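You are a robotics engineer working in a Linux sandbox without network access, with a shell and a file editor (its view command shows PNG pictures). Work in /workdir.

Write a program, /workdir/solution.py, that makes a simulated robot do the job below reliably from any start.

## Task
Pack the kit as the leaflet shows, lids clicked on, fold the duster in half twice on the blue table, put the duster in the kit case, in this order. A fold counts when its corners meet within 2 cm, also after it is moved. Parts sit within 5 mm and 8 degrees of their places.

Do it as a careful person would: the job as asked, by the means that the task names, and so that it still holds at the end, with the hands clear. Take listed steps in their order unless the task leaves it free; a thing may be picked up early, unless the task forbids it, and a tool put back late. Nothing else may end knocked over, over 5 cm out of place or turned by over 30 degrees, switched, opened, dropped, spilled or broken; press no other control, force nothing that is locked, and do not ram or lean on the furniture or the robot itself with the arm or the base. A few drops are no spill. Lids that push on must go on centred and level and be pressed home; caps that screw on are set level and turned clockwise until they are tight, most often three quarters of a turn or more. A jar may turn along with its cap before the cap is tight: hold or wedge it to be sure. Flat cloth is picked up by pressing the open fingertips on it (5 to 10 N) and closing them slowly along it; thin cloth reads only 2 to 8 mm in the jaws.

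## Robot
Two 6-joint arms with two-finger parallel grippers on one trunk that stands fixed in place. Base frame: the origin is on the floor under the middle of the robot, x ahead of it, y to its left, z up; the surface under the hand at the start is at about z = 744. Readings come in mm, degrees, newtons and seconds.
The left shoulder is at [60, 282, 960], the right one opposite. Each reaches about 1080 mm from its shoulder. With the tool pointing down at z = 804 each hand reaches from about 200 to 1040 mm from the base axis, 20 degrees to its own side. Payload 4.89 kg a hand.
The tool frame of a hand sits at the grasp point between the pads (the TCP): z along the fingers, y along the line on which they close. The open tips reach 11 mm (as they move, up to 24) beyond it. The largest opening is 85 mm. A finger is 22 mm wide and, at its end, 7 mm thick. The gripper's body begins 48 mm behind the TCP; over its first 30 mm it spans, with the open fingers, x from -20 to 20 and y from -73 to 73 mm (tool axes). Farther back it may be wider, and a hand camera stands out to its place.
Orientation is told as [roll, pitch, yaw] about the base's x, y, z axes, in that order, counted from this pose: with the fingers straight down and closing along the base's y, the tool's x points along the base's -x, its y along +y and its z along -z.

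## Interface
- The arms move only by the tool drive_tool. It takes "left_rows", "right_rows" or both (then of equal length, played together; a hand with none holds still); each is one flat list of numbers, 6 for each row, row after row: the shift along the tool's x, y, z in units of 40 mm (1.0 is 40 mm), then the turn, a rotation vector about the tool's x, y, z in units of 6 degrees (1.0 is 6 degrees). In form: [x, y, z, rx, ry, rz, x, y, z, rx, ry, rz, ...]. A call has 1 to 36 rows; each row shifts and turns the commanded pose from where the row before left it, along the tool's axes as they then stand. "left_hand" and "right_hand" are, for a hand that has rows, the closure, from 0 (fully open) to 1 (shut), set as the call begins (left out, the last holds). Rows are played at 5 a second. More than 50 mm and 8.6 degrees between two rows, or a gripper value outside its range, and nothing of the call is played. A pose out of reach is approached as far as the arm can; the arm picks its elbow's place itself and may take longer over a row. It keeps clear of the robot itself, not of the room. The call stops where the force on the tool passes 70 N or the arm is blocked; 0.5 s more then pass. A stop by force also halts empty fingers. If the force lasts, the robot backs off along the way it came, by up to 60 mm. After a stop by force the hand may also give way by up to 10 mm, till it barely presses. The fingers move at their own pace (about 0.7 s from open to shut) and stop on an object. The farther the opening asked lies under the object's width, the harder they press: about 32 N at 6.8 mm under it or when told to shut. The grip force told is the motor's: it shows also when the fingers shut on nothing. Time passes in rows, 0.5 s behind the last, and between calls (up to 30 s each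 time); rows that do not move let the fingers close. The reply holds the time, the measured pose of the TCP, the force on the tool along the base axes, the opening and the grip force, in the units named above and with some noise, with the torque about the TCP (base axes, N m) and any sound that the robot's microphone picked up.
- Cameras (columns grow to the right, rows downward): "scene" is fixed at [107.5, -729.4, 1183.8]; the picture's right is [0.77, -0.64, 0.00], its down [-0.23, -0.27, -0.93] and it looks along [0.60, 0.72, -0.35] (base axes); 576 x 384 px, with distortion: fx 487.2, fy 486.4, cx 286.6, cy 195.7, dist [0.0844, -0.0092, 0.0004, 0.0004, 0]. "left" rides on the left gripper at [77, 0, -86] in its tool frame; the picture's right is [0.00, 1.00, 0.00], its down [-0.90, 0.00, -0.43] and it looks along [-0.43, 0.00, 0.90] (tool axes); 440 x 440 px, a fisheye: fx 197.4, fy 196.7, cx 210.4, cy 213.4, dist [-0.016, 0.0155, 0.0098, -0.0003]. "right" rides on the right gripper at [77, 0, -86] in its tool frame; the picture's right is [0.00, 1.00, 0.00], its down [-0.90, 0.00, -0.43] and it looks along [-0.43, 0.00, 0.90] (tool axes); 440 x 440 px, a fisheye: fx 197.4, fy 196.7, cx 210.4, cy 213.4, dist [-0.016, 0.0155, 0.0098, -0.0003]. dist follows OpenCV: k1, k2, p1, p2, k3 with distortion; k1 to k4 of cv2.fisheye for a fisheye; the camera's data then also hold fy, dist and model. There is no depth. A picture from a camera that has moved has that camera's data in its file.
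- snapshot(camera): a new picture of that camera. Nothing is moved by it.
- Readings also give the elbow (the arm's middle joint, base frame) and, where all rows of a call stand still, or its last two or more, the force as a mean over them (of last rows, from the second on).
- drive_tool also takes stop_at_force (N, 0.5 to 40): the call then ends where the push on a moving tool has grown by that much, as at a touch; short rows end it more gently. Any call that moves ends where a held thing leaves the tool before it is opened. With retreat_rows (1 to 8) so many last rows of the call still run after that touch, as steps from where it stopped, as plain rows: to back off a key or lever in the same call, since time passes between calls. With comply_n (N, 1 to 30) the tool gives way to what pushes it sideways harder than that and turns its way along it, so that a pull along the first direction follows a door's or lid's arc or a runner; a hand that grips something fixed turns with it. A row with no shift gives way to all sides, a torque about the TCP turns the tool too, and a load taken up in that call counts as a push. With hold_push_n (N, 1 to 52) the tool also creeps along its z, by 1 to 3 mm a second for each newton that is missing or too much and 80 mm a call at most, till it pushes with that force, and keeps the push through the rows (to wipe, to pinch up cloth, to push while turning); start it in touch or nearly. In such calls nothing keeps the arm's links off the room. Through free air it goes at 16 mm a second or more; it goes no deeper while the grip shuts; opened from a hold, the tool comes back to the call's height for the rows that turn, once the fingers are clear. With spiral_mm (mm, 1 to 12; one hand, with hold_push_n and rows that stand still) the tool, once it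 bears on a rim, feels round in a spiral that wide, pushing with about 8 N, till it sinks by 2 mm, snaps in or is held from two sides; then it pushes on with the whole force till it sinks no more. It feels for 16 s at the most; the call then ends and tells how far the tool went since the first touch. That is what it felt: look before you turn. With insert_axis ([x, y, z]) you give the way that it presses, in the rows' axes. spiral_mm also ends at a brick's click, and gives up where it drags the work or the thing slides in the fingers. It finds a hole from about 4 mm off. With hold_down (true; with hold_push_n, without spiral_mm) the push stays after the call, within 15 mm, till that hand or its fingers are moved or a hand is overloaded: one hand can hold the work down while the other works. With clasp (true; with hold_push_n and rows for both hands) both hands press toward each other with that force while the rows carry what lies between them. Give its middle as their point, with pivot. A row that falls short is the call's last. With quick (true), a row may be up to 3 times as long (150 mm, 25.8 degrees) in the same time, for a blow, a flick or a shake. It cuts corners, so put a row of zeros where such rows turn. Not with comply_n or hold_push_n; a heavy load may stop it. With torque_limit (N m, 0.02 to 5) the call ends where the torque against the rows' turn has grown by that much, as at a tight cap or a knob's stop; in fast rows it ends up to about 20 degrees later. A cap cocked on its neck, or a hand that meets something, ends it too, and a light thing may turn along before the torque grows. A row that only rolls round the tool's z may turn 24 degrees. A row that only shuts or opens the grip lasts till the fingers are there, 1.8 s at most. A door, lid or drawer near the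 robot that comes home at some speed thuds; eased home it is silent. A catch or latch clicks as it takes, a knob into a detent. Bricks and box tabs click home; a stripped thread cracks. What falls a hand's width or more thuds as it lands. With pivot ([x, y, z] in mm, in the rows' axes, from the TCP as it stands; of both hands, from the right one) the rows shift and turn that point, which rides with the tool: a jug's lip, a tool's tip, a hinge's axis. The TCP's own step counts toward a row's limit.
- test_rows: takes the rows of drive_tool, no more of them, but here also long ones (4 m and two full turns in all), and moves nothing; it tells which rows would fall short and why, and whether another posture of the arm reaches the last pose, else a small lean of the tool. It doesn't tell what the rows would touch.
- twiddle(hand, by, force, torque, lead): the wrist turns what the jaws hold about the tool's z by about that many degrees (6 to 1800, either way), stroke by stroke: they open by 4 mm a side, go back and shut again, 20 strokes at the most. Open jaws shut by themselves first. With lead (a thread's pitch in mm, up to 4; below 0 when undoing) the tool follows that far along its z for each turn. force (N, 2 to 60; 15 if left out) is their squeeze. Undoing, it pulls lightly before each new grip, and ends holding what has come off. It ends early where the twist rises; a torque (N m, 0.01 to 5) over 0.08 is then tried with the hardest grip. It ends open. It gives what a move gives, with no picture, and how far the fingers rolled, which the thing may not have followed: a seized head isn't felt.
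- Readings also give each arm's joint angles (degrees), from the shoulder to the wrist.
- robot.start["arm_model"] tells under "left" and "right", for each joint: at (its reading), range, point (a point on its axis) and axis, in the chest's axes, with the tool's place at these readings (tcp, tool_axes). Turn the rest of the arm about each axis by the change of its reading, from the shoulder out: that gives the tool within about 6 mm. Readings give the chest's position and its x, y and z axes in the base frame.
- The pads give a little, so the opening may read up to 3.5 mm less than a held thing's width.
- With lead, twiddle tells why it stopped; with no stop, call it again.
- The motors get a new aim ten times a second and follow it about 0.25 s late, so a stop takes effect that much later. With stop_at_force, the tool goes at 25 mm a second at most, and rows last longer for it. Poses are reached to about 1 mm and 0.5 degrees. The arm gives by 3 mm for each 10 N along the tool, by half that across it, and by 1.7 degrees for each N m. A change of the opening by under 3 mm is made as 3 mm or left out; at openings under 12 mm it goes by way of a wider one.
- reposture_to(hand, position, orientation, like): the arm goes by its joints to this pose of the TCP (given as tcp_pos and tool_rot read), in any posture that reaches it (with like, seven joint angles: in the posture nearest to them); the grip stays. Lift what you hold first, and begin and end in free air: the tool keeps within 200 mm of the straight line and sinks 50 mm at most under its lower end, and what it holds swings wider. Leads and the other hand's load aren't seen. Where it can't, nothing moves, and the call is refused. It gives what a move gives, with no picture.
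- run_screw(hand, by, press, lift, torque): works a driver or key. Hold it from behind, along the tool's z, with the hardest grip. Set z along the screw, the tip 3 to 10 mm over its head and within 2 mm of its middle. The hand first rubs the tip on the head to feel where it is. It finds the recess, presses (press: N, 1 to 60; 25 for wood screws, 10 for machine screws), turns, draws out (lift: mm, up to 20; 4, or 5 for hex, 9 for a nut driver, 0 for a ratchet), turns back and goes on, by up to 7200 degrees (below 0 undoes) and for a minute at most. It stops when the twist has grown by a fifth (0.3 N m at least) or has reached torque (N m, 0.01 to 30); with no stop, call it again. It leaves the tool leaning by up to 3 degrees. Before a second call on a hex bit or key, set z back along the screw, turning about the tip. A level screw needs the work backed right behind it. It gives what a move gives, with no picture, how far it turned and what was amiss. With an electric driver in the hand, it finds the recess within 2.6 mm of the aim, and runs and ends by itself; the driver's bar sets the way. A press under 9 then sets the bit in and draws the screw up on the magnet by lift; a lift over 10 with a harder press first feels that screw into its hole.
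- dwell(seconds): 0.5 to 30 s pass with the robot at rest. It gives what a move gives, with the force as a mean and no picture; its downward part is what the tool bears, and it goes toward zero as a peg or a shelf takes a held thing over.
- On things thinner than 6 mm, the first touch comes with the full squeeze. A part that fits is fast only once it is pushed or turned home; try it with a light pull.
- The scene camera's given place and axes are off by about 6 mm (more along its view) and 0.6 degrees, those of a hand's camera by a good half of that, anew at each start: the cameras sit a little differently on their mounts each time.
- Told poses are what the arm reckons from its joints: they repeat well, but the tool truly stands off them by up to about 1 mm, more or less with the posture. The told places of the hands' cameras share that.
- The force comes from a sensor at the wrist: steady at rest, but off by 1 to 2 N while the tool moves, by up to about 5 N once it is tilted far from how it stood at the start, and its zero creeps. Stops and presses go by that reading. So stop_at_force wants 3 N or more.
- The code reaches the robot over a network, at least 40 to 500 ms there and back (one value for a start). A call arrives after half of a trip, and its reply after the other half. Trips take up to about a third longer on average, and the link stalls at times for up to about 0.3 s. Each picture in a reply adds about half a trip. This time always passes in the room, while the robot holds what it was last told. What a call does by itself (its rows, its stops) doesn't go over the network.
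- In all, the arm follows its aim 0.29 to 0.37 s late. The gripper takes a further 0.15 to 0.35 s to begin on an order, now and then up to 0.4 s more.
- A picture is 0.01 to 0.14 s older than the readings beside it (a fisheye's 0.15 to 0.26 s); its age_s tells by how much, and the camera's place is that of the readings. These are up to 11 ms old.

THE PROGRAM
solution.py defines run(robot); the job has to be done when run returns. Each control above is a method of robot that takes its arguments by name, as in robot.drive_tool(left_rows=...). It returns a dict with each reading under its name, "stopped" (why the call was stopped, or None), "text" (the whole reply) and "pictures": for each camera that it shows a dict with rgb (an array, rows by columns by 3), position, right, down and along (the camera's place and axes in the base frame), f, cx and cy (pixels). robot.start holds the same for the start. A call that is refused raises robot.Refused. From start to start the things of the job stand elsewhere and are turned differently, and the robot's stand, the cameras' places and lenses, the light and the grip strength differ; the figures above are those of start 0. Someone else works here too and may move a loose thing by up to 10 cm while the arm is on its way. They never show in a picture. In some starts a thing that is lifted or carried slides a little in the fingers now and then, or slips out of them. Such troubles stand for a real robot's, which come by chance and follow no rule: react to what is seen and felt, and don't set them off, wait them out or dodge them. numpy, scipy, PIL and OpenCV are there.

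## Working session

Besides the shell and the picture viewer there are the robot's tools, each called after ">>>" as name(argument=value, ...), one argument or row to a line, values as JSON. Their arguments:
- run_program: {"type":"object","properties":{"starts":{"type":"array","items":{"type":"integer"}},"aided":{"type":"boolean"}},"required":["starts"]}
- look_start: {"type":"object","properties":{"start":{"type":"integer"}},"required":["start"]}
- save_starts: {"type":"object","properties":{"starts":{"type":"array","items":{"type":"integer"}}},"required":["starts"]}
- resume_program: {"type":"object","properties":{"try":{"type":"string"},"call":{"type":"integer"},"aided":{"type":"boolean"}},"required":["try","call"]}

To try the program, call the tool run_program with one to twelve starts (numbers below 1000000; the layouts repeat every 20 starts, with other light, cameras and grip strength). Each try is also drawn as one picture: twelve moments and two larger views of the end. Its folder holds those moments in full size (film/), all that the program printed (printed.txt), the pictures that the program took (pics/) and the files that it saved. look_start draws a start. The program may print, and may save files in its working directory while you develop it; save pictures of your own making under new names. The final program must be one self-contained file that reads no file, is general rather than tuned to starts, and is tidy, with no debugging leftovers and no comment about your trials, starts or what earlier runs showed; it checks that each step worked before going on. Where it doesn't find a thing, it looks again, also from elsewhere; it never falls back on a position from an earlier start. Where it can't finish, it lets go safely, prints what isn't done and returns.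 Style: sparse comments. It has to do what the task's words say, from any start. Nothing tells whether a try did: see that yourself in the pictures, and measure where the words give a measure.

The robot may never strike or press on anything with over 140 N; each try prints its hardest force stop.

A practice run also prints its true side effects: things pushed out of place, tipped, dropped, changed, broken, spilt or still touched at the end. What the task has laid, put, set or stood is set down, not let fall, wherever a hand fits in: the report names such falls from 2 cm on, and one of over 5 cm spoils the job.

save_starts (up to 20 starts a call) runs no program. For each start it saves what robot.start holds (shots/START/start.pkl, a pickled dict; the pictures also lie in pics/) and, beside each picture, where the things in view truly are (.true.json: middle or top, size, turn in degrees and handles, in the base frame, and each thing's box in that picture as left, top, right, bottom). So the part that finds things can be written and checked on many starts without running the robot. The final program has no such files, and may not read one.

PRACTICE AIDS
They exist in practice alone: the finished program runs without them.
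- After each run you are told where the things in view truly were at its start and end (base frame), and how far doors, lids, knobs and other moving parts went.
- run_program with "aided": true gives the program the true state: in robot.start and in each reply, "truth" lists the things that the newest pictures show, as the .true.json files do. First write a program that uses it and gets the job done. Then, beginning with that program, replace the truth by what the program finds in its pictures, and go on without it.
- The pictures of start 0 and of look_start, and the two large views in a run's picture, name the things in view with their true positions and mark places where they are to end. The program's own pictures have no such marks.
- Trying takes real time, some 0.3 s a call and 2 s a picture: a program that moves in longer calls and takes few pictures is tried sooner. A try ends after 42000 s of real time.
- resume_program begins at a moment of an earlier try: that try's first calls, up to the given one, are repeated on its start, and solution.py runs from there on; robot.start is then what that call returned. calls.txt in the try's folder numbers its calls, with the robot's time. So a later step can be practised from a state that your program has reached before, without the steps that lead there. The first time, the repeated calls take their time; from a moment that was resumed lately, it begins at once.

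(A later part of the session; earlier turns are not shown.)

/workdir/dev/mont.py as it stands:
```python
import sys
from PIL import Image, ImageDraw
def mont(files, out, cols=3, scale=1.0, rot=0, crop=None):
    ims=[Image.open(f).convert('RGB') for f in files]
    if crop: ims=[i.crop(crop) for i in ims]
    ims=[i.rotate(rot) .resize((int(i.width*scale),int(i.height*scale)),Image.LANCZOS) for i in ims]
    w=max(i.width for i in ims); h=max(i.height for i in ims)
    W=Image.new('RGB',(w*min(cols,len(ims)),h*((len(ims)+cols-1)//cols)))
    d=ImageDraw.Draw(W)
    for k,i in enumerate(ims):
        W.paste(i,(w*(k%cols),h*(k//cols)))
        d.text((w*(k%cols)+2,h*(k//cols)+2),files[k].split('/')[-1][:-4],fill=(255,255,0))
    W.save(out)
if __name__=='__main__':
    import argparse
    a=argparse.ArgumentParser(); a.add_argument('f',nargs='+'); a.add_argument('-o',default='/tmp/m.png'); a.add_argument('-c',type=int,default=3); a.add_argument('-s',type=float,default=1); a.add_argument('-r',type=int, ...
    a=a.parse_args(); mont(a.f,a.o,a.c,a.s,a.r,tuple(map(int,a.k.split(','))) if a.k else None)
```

View /tmp/a.png

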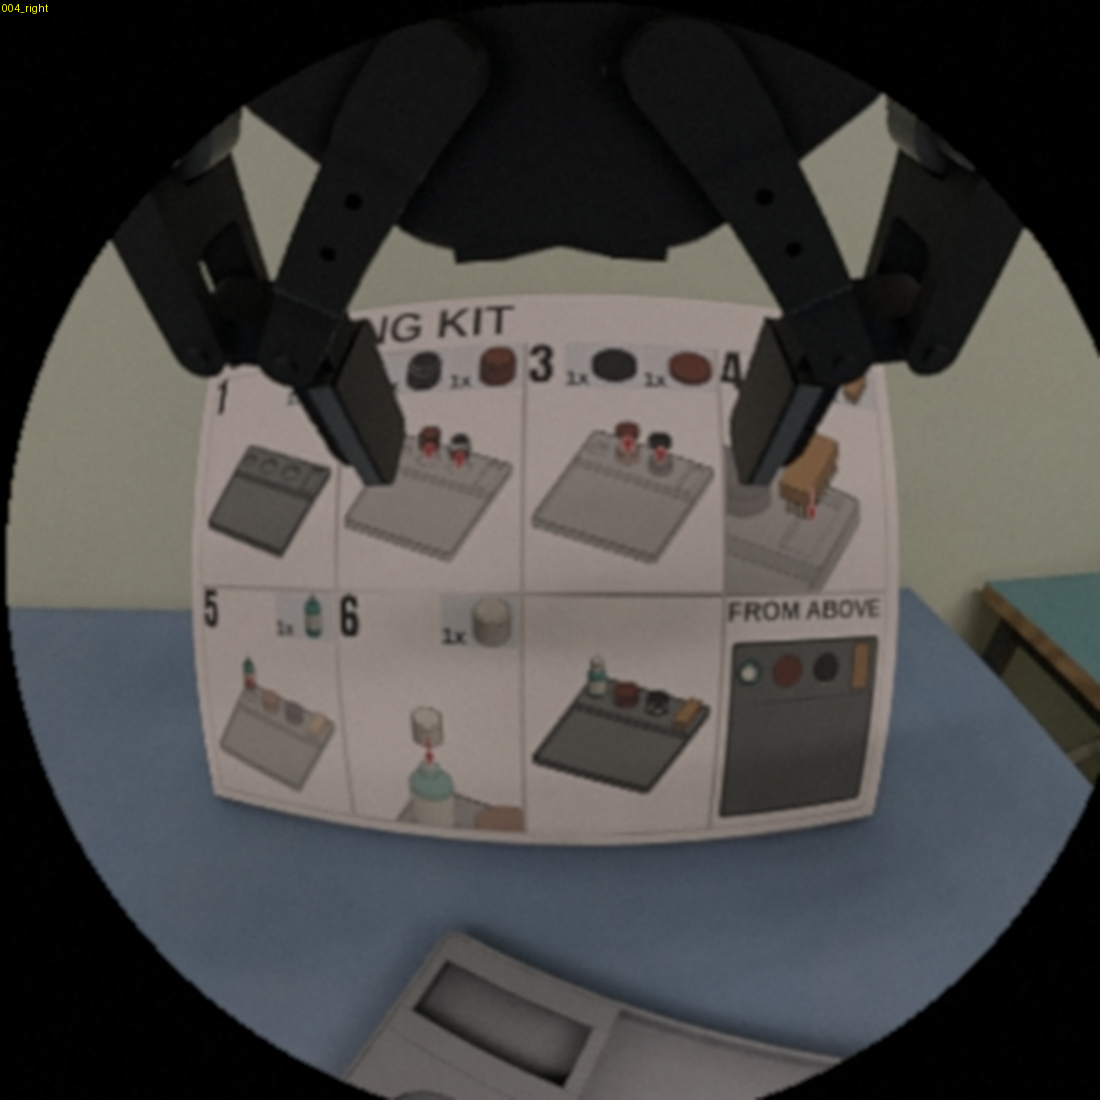

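View /tmp/m.png

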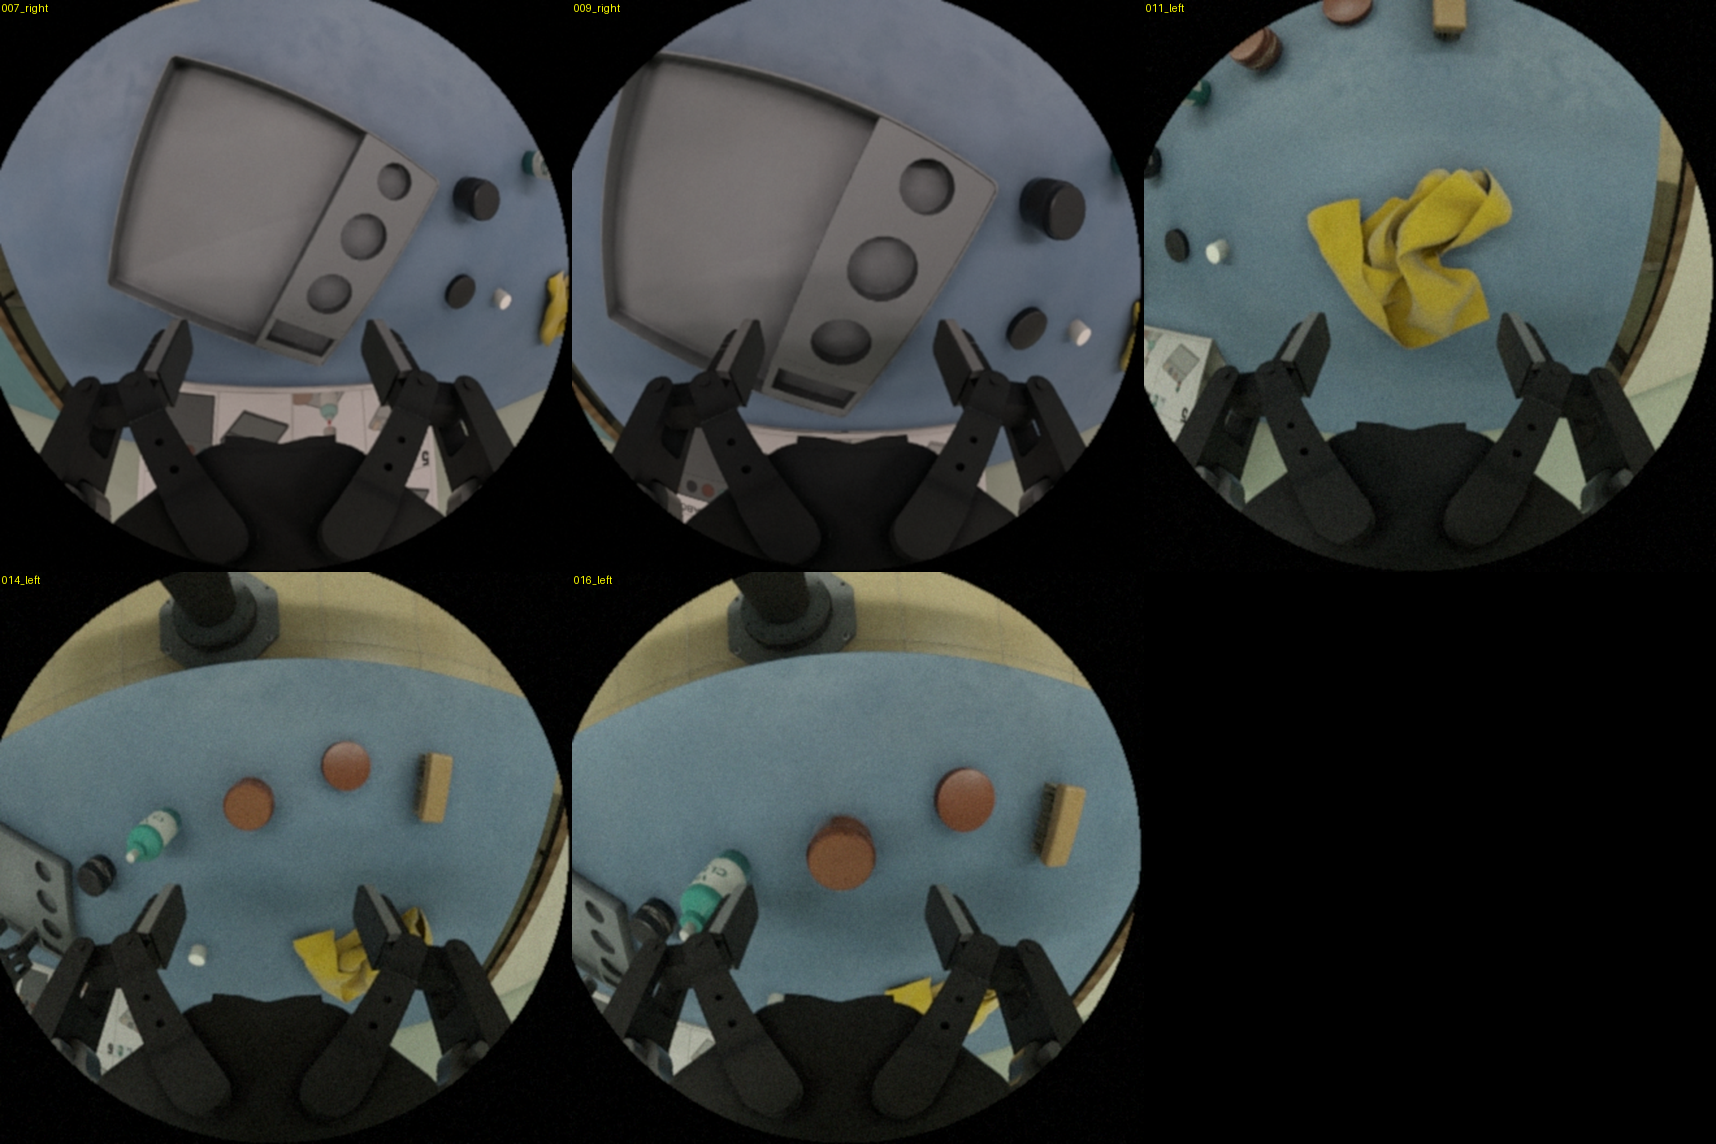

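```bash
cd /workdir; cat > dev/cam.py <<'EOF'
import numpy as np, cv2, json
from PIL import Image

class View:
    def __init__(s, d):
        s.rgb = np.asarray(d['rgb']); s.c = np.array(d['position'], float)
        M = np.array([d['right'], d['down'], d['along']], float).T
        u, _, vt = np.linalg.svd(M); s.R = u @ vt
        s.f = np.array([d['f'], d.get('fy', d['f'])]); s.o = np.array([d['cx'], d['cy']])
        s.k = np.array(d['dist'], float); s.fish = d.get('model') == 'fisheye'
    def project(s, P):
        q = (np.asarray(P, float) - s.c) @ s.R
        if s.fish:
            r = np.hypot(q[..., 0], q[..., 1]) + 1e-9; t = np.arctan2(r, q[..., 2]); t2 = t * t; k = s.k
            return q[..., :2] * (t * (1 + t2 * (k[0] + t2 * (k[1] + t2 * (k[2] + t2 * k[3])))) / r)[..., None] * s.f + s.o
        x, y = q[..., 0] / q[..., 2], q[..., 1] / q[..., 2]; r2 = x * x + y * y; k = s.k
        g = 1 + r2 * (k[0] + r2 * (k[1] + r2 * k[4]))
        return np.stack([x * g + 2 * k[2] * x * y + k[3] * (r2 + 2 * x * x), y * g + k[2] * (r2 + 2 * y * y) + 2 * k[3] * x * y], -1) * s.f + s.o
    def sample(s, P, img=None):
        uv = s.project(P).astype(np.float32)
        return cv2.remap(s.rgb if img is None else img, uv[..., 0], uv[..., 1], cv2.INTER_CUBIC)
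    def top(s, x0, x1, y0, y1, z, res=1.0):
        X, Y = np.meshgrid(np.arange(x1, x0, -res), np.arange(y1, y0, -res), indexing='ij')
        return s.sample(np.stack([X, Y, np.full_like(X, z)], -1))

def load(p):
    p = p[:-4] if p.endswith('.png') else p
    d = json.load(open(p + '.json')); d['rgb'] = np.array(Image.open(p + '.png').convert('RGB'))
    return View(d)
def truth(i):
    T = {}
    for c in ['scene', 'left', 'right']:
        for t in json.load(open(f'/workdir/shots/{i%20}/pics/000_{c}.true.json'))['things']:
            T[t['name'] + ('_top' if 'top' in t else '')] = t
    return T
EOF
cat > /tmp/t.py <<'EOF'
import sys; sys.path.insert(0,'/workdir/dev')
from cam import *
v=load('runs/002_start0/pics/007_right'); T=truth(0); c=T['kit case']
a=np.radians(c['yaw']); ex=np.array([np.cos(a),np.sin(a),0]); ey=np.array([-np.sin(a),np.cos(a),0])
U,V=np.meshgrid(np.arange(-150,150,.25),np.arange(160,-160,-.25))
P=np.array([*c['centre'][:2],766.5])+U[...,None]*ex+V[...,None]*ey
im=v.sample(P); im=np.clip(im*1.6,0,255).astype(np.uint8)
for k in range(-150,150,10):
    cv2.line(im,(int((k+150)*4),0),(int((k+150)*4),14 if k%50 else 40),(255,0,0)); cv2.line(im,(0,int((160-k)*4)),(14 if k%50 else 40,int((160-k)*4)),(255,0,0))
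Image.fromarray(im).save('/tmp/a.png')
# leaflet crops
boxes={0:(460,185,555,280),1:(200,115,270,185),2:(470,190,570,290),3:(425,195,520,300),4:(480,200,575,300),5:(200,85,260,165),6:(380,175,440,240),7:(255,140,315,210),8:(295,135,350,195),9:(375,180,435,240),10:(450,180,535,265),11:(440,180,510,255),12:(385,180,445,245),13:(460,180,560,290),14:(410,180,490,260),15:(445,190,540,280),16:(465,200,560,295),17:(285,95,345,160),18:(220,100,275,165),19:(465,210,560,305)}
W=Image.new('RGB',(1500,1100))
for i,b in boxes.items():
    W.paste(Image.open(f'shots/{i}/pics/000_scene.png').crop(b).resize((300,275),Image.LANCZOS).point(lambda v:min(255,v*1.4)),(300*(i%5),275*(i//5)))
W.save('/tmp/m.png')
EOF
python3 /tmp/t.py
```

```text
(no output)
```

View /tmp/a.png

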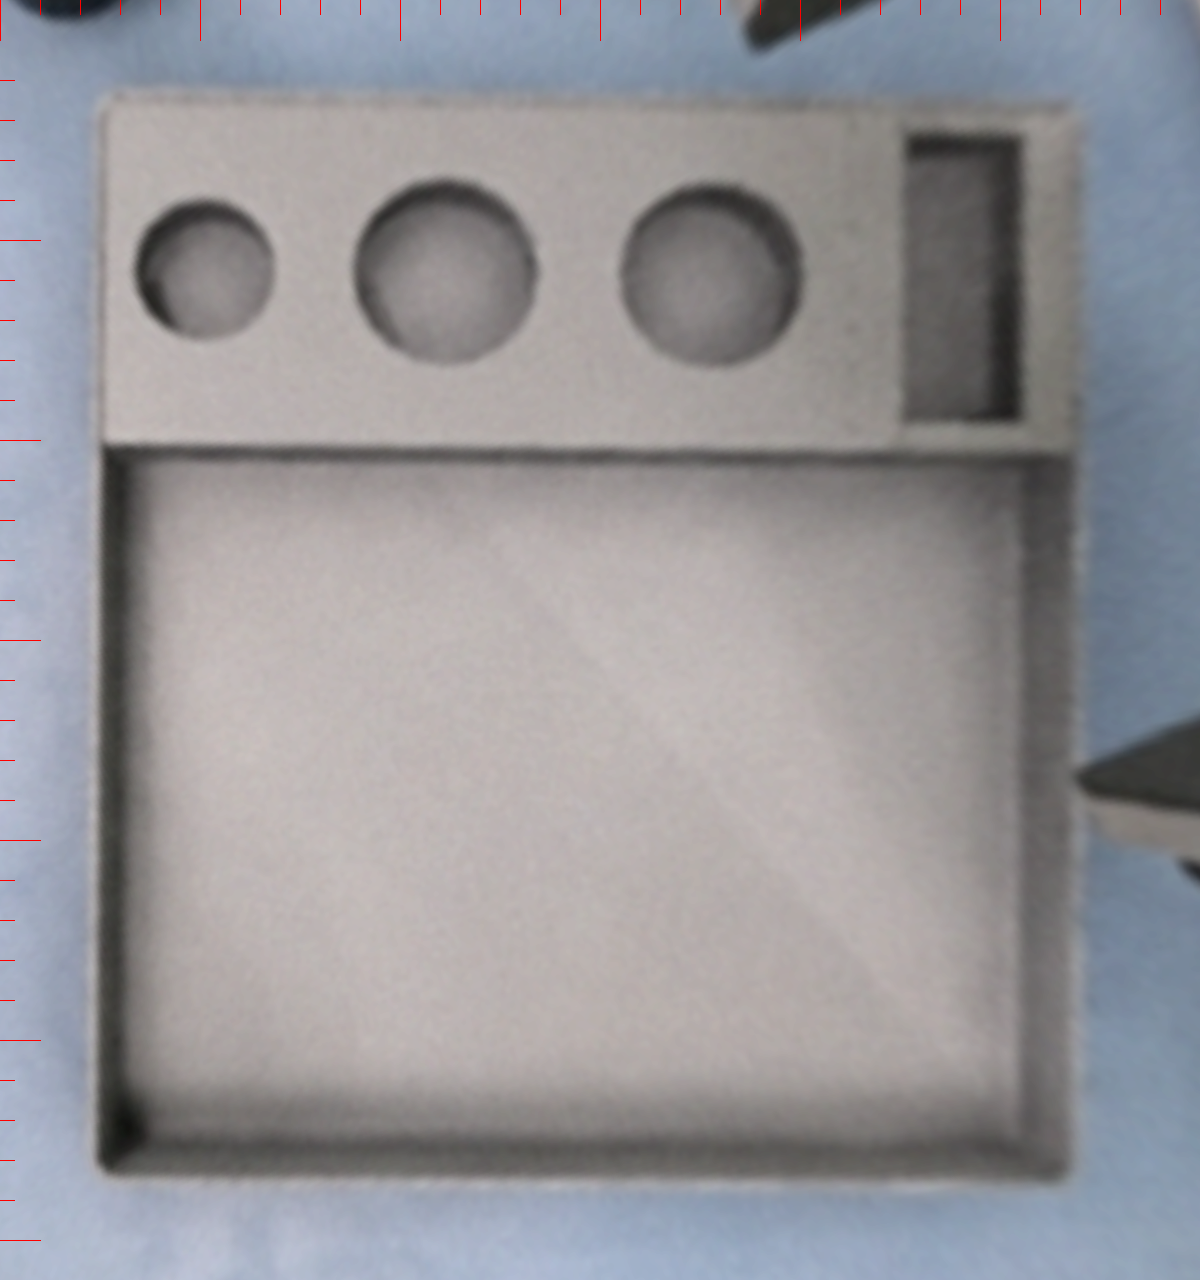

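View /tmp/m.png

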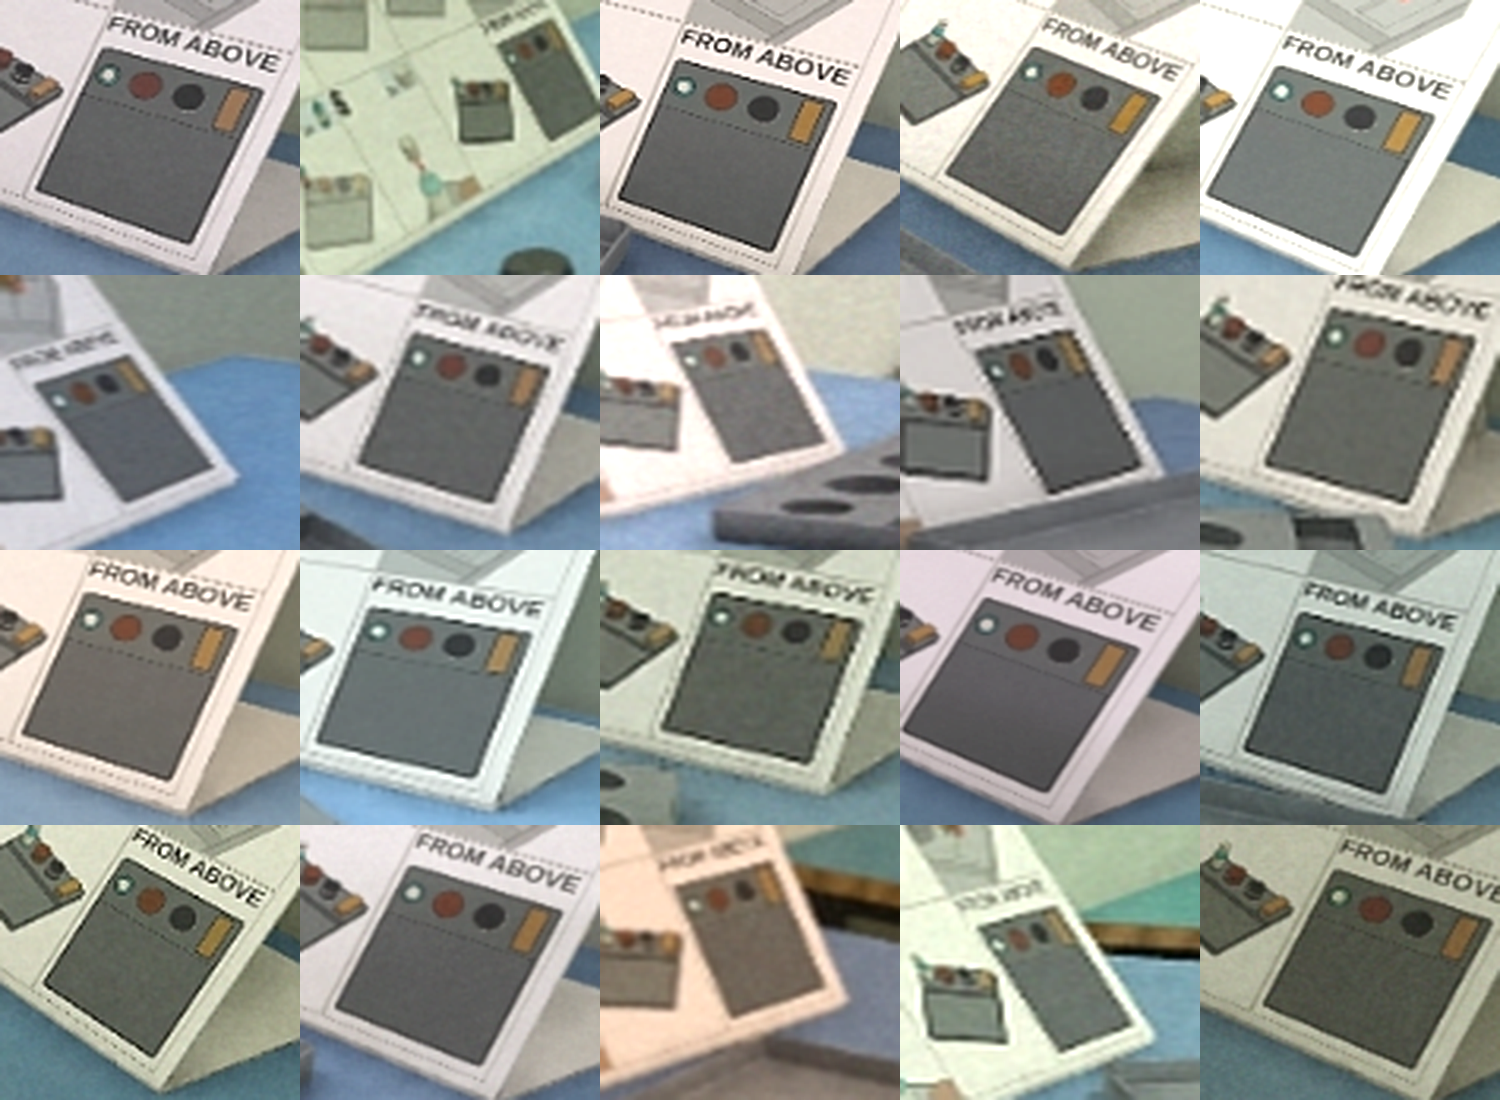

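```bash
cd /workdir; cat > dev/bot.py <<'EOF'
import numpy as np, time
from scipy.spatial.transform import Rotation as Rot
from cam import View
R0 = np.diag([-1., 1., -1.])
Z = np.array([0, 0, 1.])
def rot(rpy): return Rot.from_euler('xyz', rpy, degrees=True).as_matrix() @ R0
def down(yaw, lean=0, toward=0):
    a = np.radians(toward)
    return Rot.from_rotvec(np.radians(lean) * np.array([np.sin(a), -np.cos(a), 0])).as_matrix() @ rot([0, 0, yaw])
def V(*a): return np.array([v for x in a for v in np.ravel(x)], float)
def tip(w): return 11 + 57 * (np.sqrt(1 - (w / 114 - .1045) ** 2) - .768)

class Bot:
    def __init__(s, robot):
        s.robot = robot; s.r = dict(robot.start); s.T = {}; s.note(robot.start); s.verbose = True
    def note(s, r):
        for t in r.get('truth') or []: s.T[t['name'] + ('_top' if 'top' in t else '')] = t
    def call(s, name, **k):
        t = time.time()
        r = getattr(s.robot, name)(**k); s.note(r)
        if 'left_tcp_pos' in r:
            s.r = r
            if s.verbose:
                hs = [h for h in ('left', 'right') if h + '_rows' in k] or ['left', 'right']
                extra = [l for l in r['text'].split('\n') if not l.startswith(('left_', 'right_', 'chest', 'time', 'truth')) and 'joints allow' not in l]
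                print('%.1f [%.1f]' % (r['time'], time.time() - t), {a: b for a, b in k.items() if 'rows' not in a}, *['%s %s %s F%s w%.1f g%.0f' % (h[0], r[h + '_tcp_pos'], r[h + '_tool_rot'], r[h + '_force'], r[h + '_gripper_width'], r[h + '_finger_force']) for h in hs], *extra)
        return r
    def p(s, h): return np.array(s.r[h + '_tcp_pos'], float)
    def R(s, h): return rot(s.r[h + '_tool_rot'])
    def w(s, h): return s.r[h + '_gripper_width']
    def F(s, h): return np.array(s.r[h + '_force'], float)
    def look(s, c): return View(s.call('snapshot', camera=c)['pictures'][c])
    def path(s, ways, step=45, turn=8, grip=None, rest=0, **opts):
        rows = {h: [] for h in ways}; cur = {h: (s.p(h), s.R(h)) for h in ways}
        for i in range(len(next(iter(ways.values())))):
            seg = {}
            for h in ways:
                q, S = ways[h][i]; p, R = cur[h]; S = R if S is None else S; q = p if q is None else np.array(q, float)
                seg[h] = (R, q - p, Rot.from_matrix(R.T @ S).as_rotvec()); cur[h] = (q, S)
            n = int(max(max(1, np.ceil(np.linalg.norm(d) / step), np.ceil(np.degrees(np.linalg.norm(v)) / turn)) for _, d, v in seg.values()))
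            for h, (R, d, v) in seg.items():
                for j in range(n):
                    Ri = R @ Rot.from_rotvec(v * j / n).as_matrix()
                    rows[h].append(np.r_[Ri.T @ d / n / 40, np.degrees(v) / n / 6])
        for h in rows: rows[h] += [np.zeros(6)] * rest
        N = len(next(iter(rows.values())))
        for a in range(0, N, 36):
            k = {h + '_rows': [float(x) for x in np.ravel(rows[h][a:a + 36])] for h in rows}
            if grip is not None:
                for h in rows: k[h + '_hand'] = float(np.clip(1 - grip / 85, 0, 1))
            r = s.call('drive_tool', **k, **opts)
            if r['stopped']: break
        return r
    def move(s, h, p=None, R=None, **k): return s.path({h: [(p, R)]}, **k)
    def by(s, h, d, **k): return s.move(h, s.p(h) + V(d), **k)
    def still(s, hs, n=1, grip=None, **opts):
        hs = [hs] if isinstance(hs, str) else hs
        k = {h + '_rows': [0.] * 6 * n for h in hs}
        if grip is not None:
            for h in hs: k[h + '_hand'] = float(np.clip(1 - grip / 85, 0, 1))
        return s.call('drive_tool', **k, **opts)
    def cloth(s, cam='scene'):
        s.look(cam); t = s.T['duster']; print('  CLOTH', [[int(v) for v in c] for c in t['own_corners']], t['lies_open'], t['top_z'], t['centre']); return np.array(t['own_corners'])
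EOF
cat > solution.py <<'EOF'
import sys; sys.path.insert(0, '/workdir/dev')
from bot import *
def run(robot):
    b = Bot(robot); h = 'left'
    b.move(h, [640, 480, 850], down(0))
    for w in (85, 50, 20, 0):
        b.move(h, [640, 480, 785], grip=w); b.still(h, 2)
        b.by(h, [0, 0, -40], step=3, stop_at_force=4)
        b.still(h, 3)
        b.by(h, [0, 0, 10]); b.still(h, 2)
    b.move(h, [640, 480, 830], grip=40)
    C = b.cloth('left')
    b.move(h, [838, 410, 830], down(-45), grip=40); b.look(h)
    b.move(h, [838, 410, 785]); b.look(h)
    b.by(h, [0, 0, -40], step=3, stop_at_force=4); b.look(h)
    b.still(h, 3, hold_push_n=7)
    b.still(h, 6, grip=0, hold_push_n=7); b.look(h)
    b.by(h, [0, 0, 30], step=15); b.cloth(h)
    b.move(h, [700, 400, 1000], step=30); b.cloth()
    b.move(h, [700, 400, 1230], step=30); b.cloth()
    b.move('right', [560, 50, 1000], rot([60, 0, 0])); b.cloth('right')
    b.call('dwell', seconds=2); b.cloth('right')
EOF
```

```text
(no output)
```

>>> run_program(
  starts=[0],
  aided=true,
)

```text
start 0: the program ran to its end; ended at 62 s after 46 calls; force stops 0; side effects: kit cloth is still touched; picture: runs/003_start0/film.png
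truly, at the start (base frame, mm): kit case middle [675.0, -247.0, 755.0], turned -24.0 degrees; cleaner bottle middle [567.0, 92.0, 788.0], turned -39.0 degrees; suede brush middle [522.0, 364.0, 760.0], turned -90.0 degrees; brown cream jar middle [545.0, 181.0, 763.0], turned 136.0 degrees; black cream jar middle [627.0, -17.0, 763.0], turned -140.0 degrees; bottle cap middle [759.0, 98.0, 755.0], turned -77.0 degrees; brown jar lid middle [510.0, 271.0, 750.0], turned 9.0 degrees; black jar lid middle [748.0, 8.0, 750.0], turned -51.0 degrees; duster middle [761.0, 336.0, 765.0], its own corners [[684.0, 399.0, 749.0], [746.0, 334.0, 745.0], [716.0, 282.0, 745.0], [852.0, 423.0, 745.0]], 28% lying open; blue table top [781.0, -2.0, 744.0], turned -87.0 degrees; kit case top [657.0, -286.0, 748.0], turned -24.0 degrees
truly, at the end (base frame, mm): kit case middle [675.0, -247.0, 755.0], turned -24.0 degrees; cleaner bottle middle [567.0, 92.0, 788.0], turned -39.0 degrees; suede brush middle [522.0, 364.0, 760.0], turned -90.0 degrees; brown cream jar middle [545.0, 181.0, 763.0], turned 136.0 degrees; black cream jar middle [627.0, -17.0, 763.0], turned -140.0 degrees; bottle cap middle [759.0, 98.0, 755.0], turned -77.0 degrees; brown jar lid middle [510.0, 271.0, 750.0], turned 9.0 degrees; black jar lid middle [748.0, 8.0, 750.0], turned -51.0 degrees; duster middle [716.0, 384.0, 1022.0], its own corners [[661.0, 422.0, 947.0], [740.0, 425.0, 839.0], [690.0, 372.0, 960.0], [701.0, 400.0, 1205.0]], 14% lying open; blue table top [781.0, -2.0, 744.0], turned -87.0 degrees; kit case top [657.0, -286.0, 748.0], turned -24.0 degrees
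F[0.2, -0.5, -0.2] w0.0 g23
34.2 [1.3] {'stop_at_force': 4} l [640.0, 480.5, 768.9] [0.0, -0.1, 0.2] F[0.7, 0.0, 0.4] w0.0 g23 stopped in row 8 (left hand): the force on the tool changed by as much as was asked; the commanded pose now lies on the row's line, as far along as the tool got
35.6 [1.0] {} l [640.0, 480.5, 768.9] [0.0, -0.1, 0.2] F[0.4, 0.0, 0.0] w0.0 g23
36.6 [0.6] {} l [640.0, 480.2, 778.4] [0.0, -0.1, 0.2] F[-0.1, -0.3, -0.5] w0.0 g23
37.8 [0.7] {} l [640.1, 480.3, 778.5] [0.0, -0.1, 0.2] F[0.0, -0.2, -0.5] w0.0 g23
39.7 [1.0] {'left_hand': 0.5294117647058824} l [640.0, 480.0, 830.2] [0.0, -0.1, 0.2] F[0.2, -0.4, -0.6] w40.2 g0
  CLOTH [[684, 399, 749], [746, 334, 745], [716, 282, 745], [852, 423, 745]] 0.28 803.0 [761.0, 336.0, 765.0]
41.9 [1.0] {'left_hand': 0.5294117647058824} l [837.6, 408.8, 829.9] [0.0, 0.2, -45.3] F[-0.3, 0.0, -0.2] w40.2 g0
43.1 [1.0] {} l [837.8, 410.9, 785.2] [0.0, 0.1, -45.3] F[0.0, -0.2, 0.3] w40.2 g0
45.5 [3.3] {'stop_at_force': 4} l [838.6, 410.4, 769.2] [0.0, 0.1, -45.3] F[0.6, -1.0, 2.2] w40.2 g1 stopped in row 8 (left hand): the force on the tool changed by as much as was asked; the commanded pose now lies on the row's line, as far along as the tool got
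47.1 [2.6] {'hold_push_n': 7} l [838.8, 410.5, 769.0] [0.0, 0.0, -45.3] F[-0.2, -0.6, 6.8] w40.6 g1
49.7 [5.4] {'left_hand': 1.0, 'hold_push_n': 7} l [838.4, 409.7, 770.8] [0.0, -0.1, -45.3] F[0.9, -1.4, 6.5] w2.3 g32
51.0 [2.7] {} l [838.1, 410.1, 797.0] [-0.1, 0.0, -45.3] F[0.4, -0.3, -0.4] w2.3 g31
  CLOTH [[683, 401, 748], [746, 334, 745], [716, 282, 747], [838, 410, 772]] 0.28 800.0 [761.0, 338.0, 766.0]
53.8 [5.7] {} l [700.5, 400.5, 999.8] [-0.1, 0.0, -45.4] F[0.5, -0.4, -0.3] w2.3 g32
  CLOTH [[679, 398, 745], [747, 350, 745], [744, 302, 745], [701, 401, 975]] 0.16 987.0 [732.0, 372.0, 817.0]
56.4 [4.3] {} l [700.4, 399.8, 1229.9] [-0.1, 0.1, -45.3] F[0.4, -0.6, -0.7] w2.3 g32
  CLOTH [[660, 427, 948], [751, 416, 838], [692, 372, 960], [701, 400, 1205]] 0.14 1218.0 [718.0, 382.0, 1022.0]
59.0 [4.4] {} r [560.7, 49.5, 999.7] [59.6, 0.0, 0.0] F[0.5, -2.3, 0.4] w85.0 g0
  CLOTH [[660, 420, 947], [738, 427, 839], [690, 371, 960], [701, 400, 1205]] 0.14 1218.0 [716.0, 384.0, 1022.0]
61.8 [4.9] {'seconds': 2} l [700.3, 399.7, 1230.2] [-0.1, 0.0, -45.3] F[0.0, -0.4, -0.2] w2.3 g31 r [560.8, 49.6, 999.8] [59.9, 0.0, 0.0] F[-0.1, -2.7, 0.6] w85.0 g0
  CLOTH [[661, 422, 947], [739, 423, 838], [689, 371, 960], [701, 400, 1205]] 0.13 1218.0 [715.0, 383.0, 1022.0]
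```

```bash
cd /workdir; R=runs/003_start0; head -19 $R/printed.txt | cut -c1-130; ls $R/pics/*.png | tail -12; python3 dev/mont.py $(ls $R/pics/*.png | tail -9) -c 3 -s 1.0
```

```text
2.2 [1.0] {} l [639.8, 480.0, 849.5] [-0.1, 0.0, 0.2] F[0.6, -0.1, 0.2] w85.0 g0
3.4 [0.6] {'left_hand': 0.0} l [640.5, 480.3, 785.2] [0.0, 0.0, 0.2] F[0.5, -0.1, 0.0] w85.0 g0
4.6 [0.6] {} l [640.3, 480.2, 785.4] [0.0, -0.1, 0.2] F[0.4, 0.0, 0.3] w85.0 g0
7.8 [1.6] {'stop_at_force': 4} l [640.8, 480.2, 755.8] [0.0, -0.1, 0.2] F[0.6, -0.6, 0.8] w85.0 g0 stopped in row 13 (left hand): 
9.2 [1.0] {} l [640.8, 480.2, 755.8] [0.0, -0.1, 0.2] F[0.3, -0.6, 0.3] w85.0 g0
10.2 [0.5] {} l [640.4, 480.2, 765.0] [0.0, -0.1, 0.2] F[0.2, -0.1, -0.3] w85.0 g0
11.4 [0.6] {} l [640.4, 480.2, 765.5] [0.0, -0.1, 0.2] F[0.4, -0.1, -0.4] w85.0 g0
13.1 [0.8] {'left_hand': 0.4117647058823529} l [640.1, 479.8, 785.1] [0.0, -0.1, 0.2] F[0.0, 0.1, -0.6] w50.3 g0
14.3 [0.7] {} l [640.1, 479.8, 785.0] [0.0, -0.1, 0.2] F[0.1, 0.0, -0.6] w50.3 g0
16.7 [1.1] {'stop_at_force': 4} l [640.1, 479.9, 765.6] [0.0, -0.1, 0.2] F[0.4, -0.4, 1.0] w50.3 g0 stopped in row 9 (left hand): 
18.1 [0.9] {} l [640.1, 479.9, 765.6] [0.0, -0.1, 0.2] F[0.3, -0.2, 0.6] w50.3 g0
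19.1 [0.7] {} l [639.9, 479.7, 775.7] [0.0, -0.1, 0.2] F[0.2, 0.2, -0.5] w50.3 g0
20.3 [0.6] {} l [639.9, 479.8, 775.6] [0.0, -0.1, 0.2] F[0.5, 0.3, -0.5] w50.3 g0
22.0 [0.8] {'left_hand': 0.7647058823529411} l [639.8, 479.7, 784.7] [0.0, -0.1, 0.2] F[0.3, -0.4, -0.5] w20.3 g0
23.2 [0.6] {} l [639.7, 479.7, 784.6] [0.0, -0.1, 0.2] F[0.4, -0.5, -0.7] w20.3 g0
25.4 [1.2] {'stop_at_force': 4} l [639.8, 480.3, 769.0] [0.0, -0.1, 0.2] F[0.5, -0.5, 0.6] w20.3 g0 stopped in row 8 (left hand): 
26.8 [0.8] {} l [639.8, 480.3, 769.0] [0.0, -0.1, 0.2] F[0.2, -0.4, 0.2] w20.3 g0
27.8 [0.5] {} l [639.7, 480.1, 778.6] [0.0, -0.1, 0.2] F[0.3, -0.4, -0.5] w20.3 g0
29.0 [0.5] {} l [639.9, 480.1, 778.7] [0.0, -0.1, 0.2] F[0.3, -0.4, -0.4] w20.3 g0
runs/003_start0/pics/000_right.png
runs/003_start0/pics/000_scene.png
runs/003_start0/pics/034_left.png
runs/003_start0/pics/036_left.png
runs/003_start0/pics/038_left.png
runs/003_start0/pics/041_left.png
runs/003_start0/pics/044_left.png
runs/003_start0/pics/047_left.png
runs/003_start0/pics/049_scene.png
runs/003_start0/pics/051_scene.png
runs/003_start0/pics/053_right.png
runs/003_start0/pics/056_right.png
```

View /tmp/m.png

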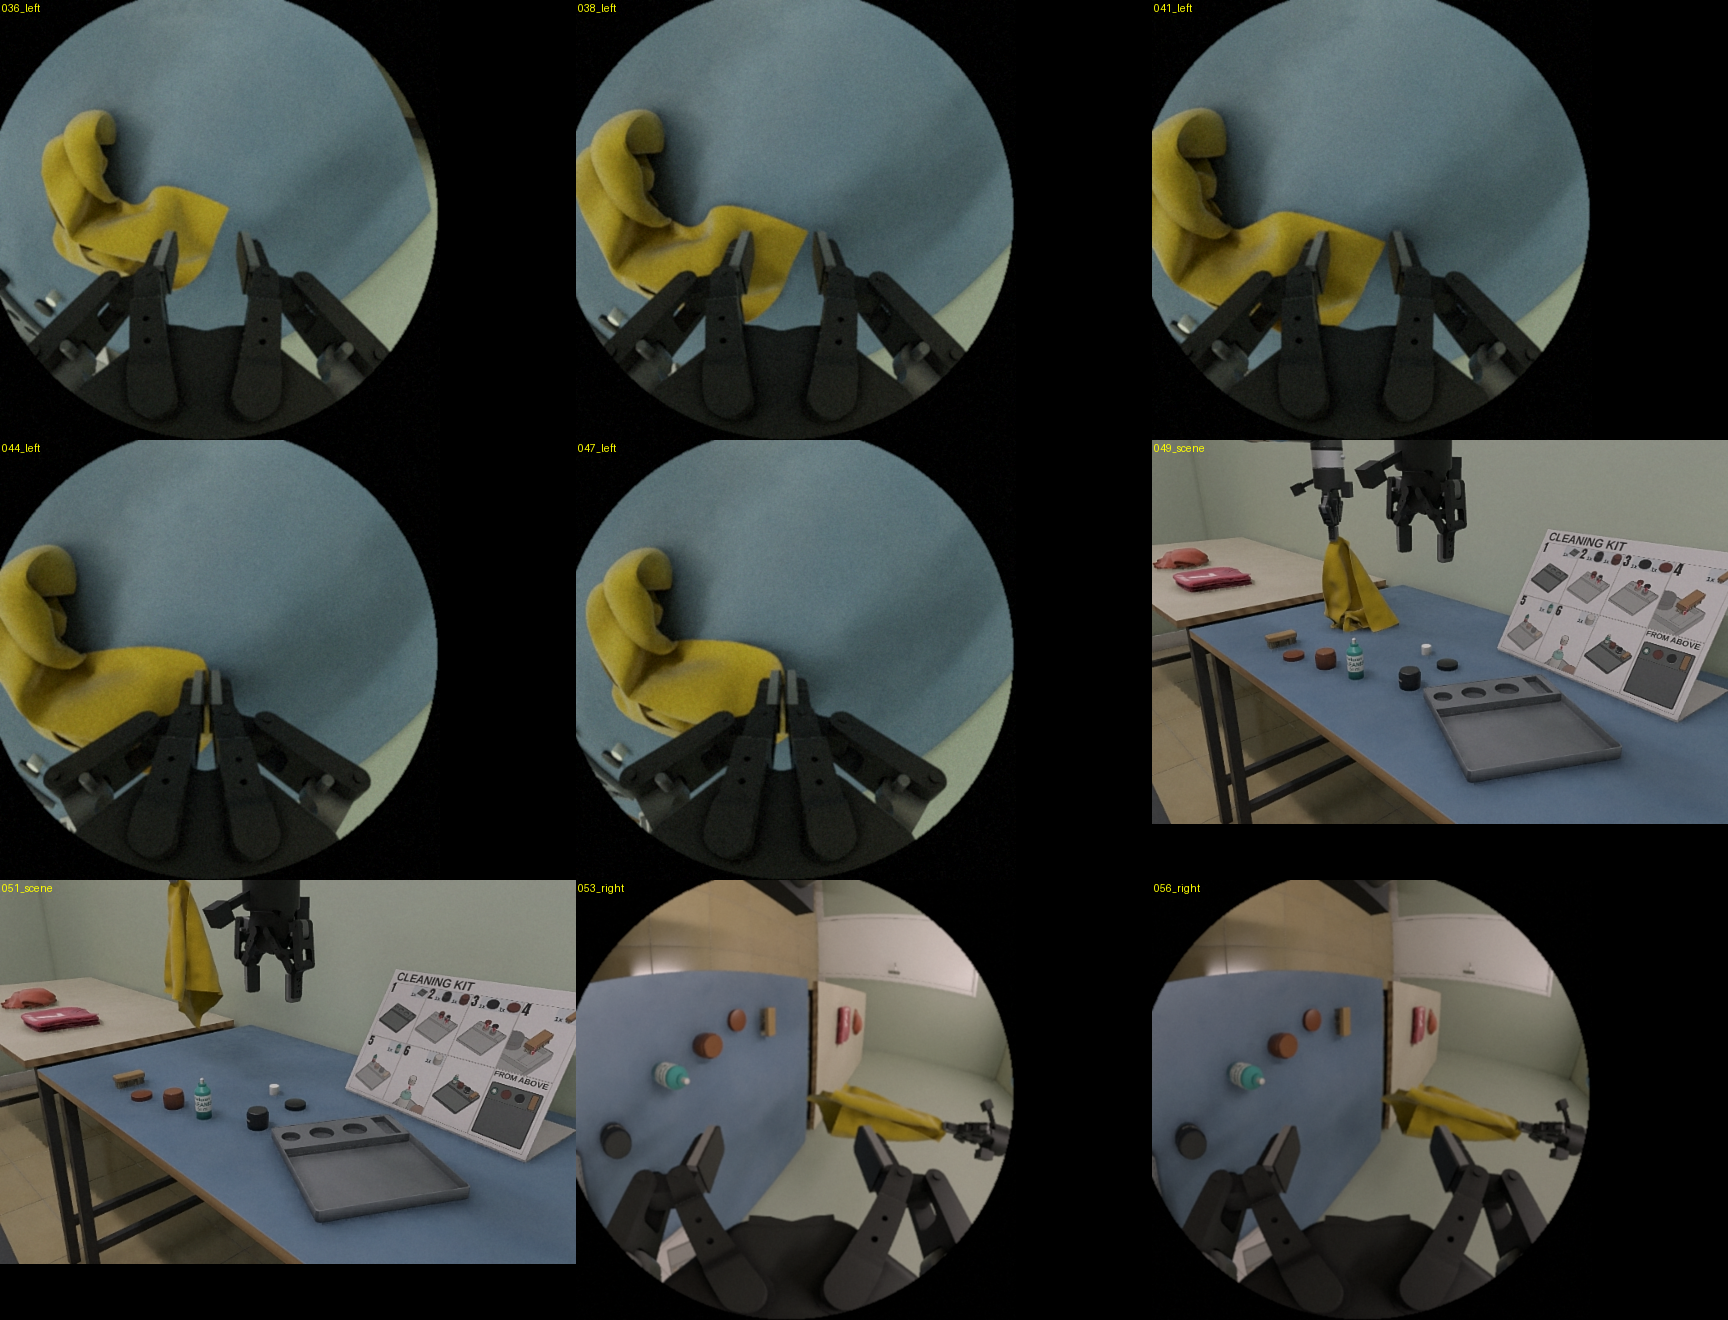

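```bash
cd /workdir; cat > dev/pack0.py <<'EOF'
from bot import *
BASE = {'left': V(60, 420), 'right': V(60, -420)}
def dist(h, p): return np.linalg.norm(p[:2] - BASE[h])
def azim(h, p): d = p[:2] - BASE[h]; return np.degrees(np.arctan2(d[1], d[0]))
def near(a, ref, per=180): return (a - ref + per / 2) % per - per / 2 + ref
HOME = {'left': V(450, 480, 1050), 'right': V(450, -480, 1050)}
def pack(b):
    T = b.T; c = T['kit case']; s = c['size'][0] / 248; zt = T['blue table_top']['top'][2]
    a = np.radians(c['yaw']); ex = V(np.cos(a), np.sin(a)); ey = V(-np.sin(a), np.cos(a))
    well = lambda u: V(c['centre'][:2]) + s * (u * ex + 92 * ey)
    hi = zt + 170
    b.path({h: [(HOME[h], down(0))] for h in HOME})
    cur = [None]
    def use(h):
        if cur[0] and cur[0] != h: b.move(cur[0], HOME[cur[0]], down(0))
        cur[0] = h
    def pick(h, p, yaw, d, ztip):
        use(h)
        b.move(h, V(p, hi), down(yaw), grip=min(85, d + 24)); b.move(h, V(p, ztip + tip(d) + 30), rest=1)
        b.move(h, V(p, ztip + tip(d)), step=15); b.still(h, 2, grip=d - 10); b.move(h, V(p, hi))
    for name, u, dz, base in [('black cream jar', 31, 22, 5), ('brown cream jar', -35.7, 22, 5), ('black jar lid', 31, 2, 36), ('brown jar lid', -35.7, 2, 36), ('suede brush', 94, 21, 5), ('cleaner bottle', -96, 45, 5), ('bottle cap', -96, 5, 75)]:
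        print('==', name); t = T[name]; p = V(t['centre'][:2]); q = well(u); d = t['size'][0]; ztip = zt + dz * s
        yaw = t['yaw'] + 90 if 'brush' in name else None
        hs = [h for h in ('right', 'left') if dist(h, p) < 900 and dist(h, q) < 905]
        if not hs:
            m = V(T['blue table_top']['top'][0] - 250, T['blue table_top']['top'][1] + 60); y = near(yaw, 0) if yaw is not None else 0
            pick('left', p, y, d, ztip); b.move('left', V(m, hi)); b.move('left', V(m, ztip + tip(d) + 1)); b.still('left', 2, grip=d + 24); b.move('left', V(m, hi)); p = m; hs = ['right']
        h = hs[0]
        y1 = near(c['yaw'] + (90 if 'brush' in name else 0), azim(h, q)); y0 = near(yaw, azim(h, p)) if yaw is not None else y1
        pick(h, p, y0, d, ztip)
        b.move(h, V(q, hi), down(y1)); b.look(h)
        b.move(h, V(q, ztip + tip(d) + base * s + 25), rest=1); b.look(h)
        b.by(h, [0, 0, -40], step=4, stop_at_force=4); print('  bottom at', b.p(h)[2] - tip(d) - ztip)
        b.still(h, 5, hold_push_n=45 if 'lid' in name or 'cap' in name else 10, spiral_mm=4); print('  bottom at', b.p(h)[2] - tip(d) - ztip); b.look(h)
        b.by(h, [0, 0, 1]); b.still(h, 2, grip=d + 8); b.move(h, V(q, hi)); b.look(h); print(T[name])
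    b.move(h, HOME[h], down(0), grip=85)
EOF
cat > solution.py <<'EOF'
import sys; sys.path.insert(0, '/workdir/dev')
from bot import *
import pack0
def run(robot):
    b = Bot(robot); pack0.pack(b)
EOF
```

```text
(no output)
```

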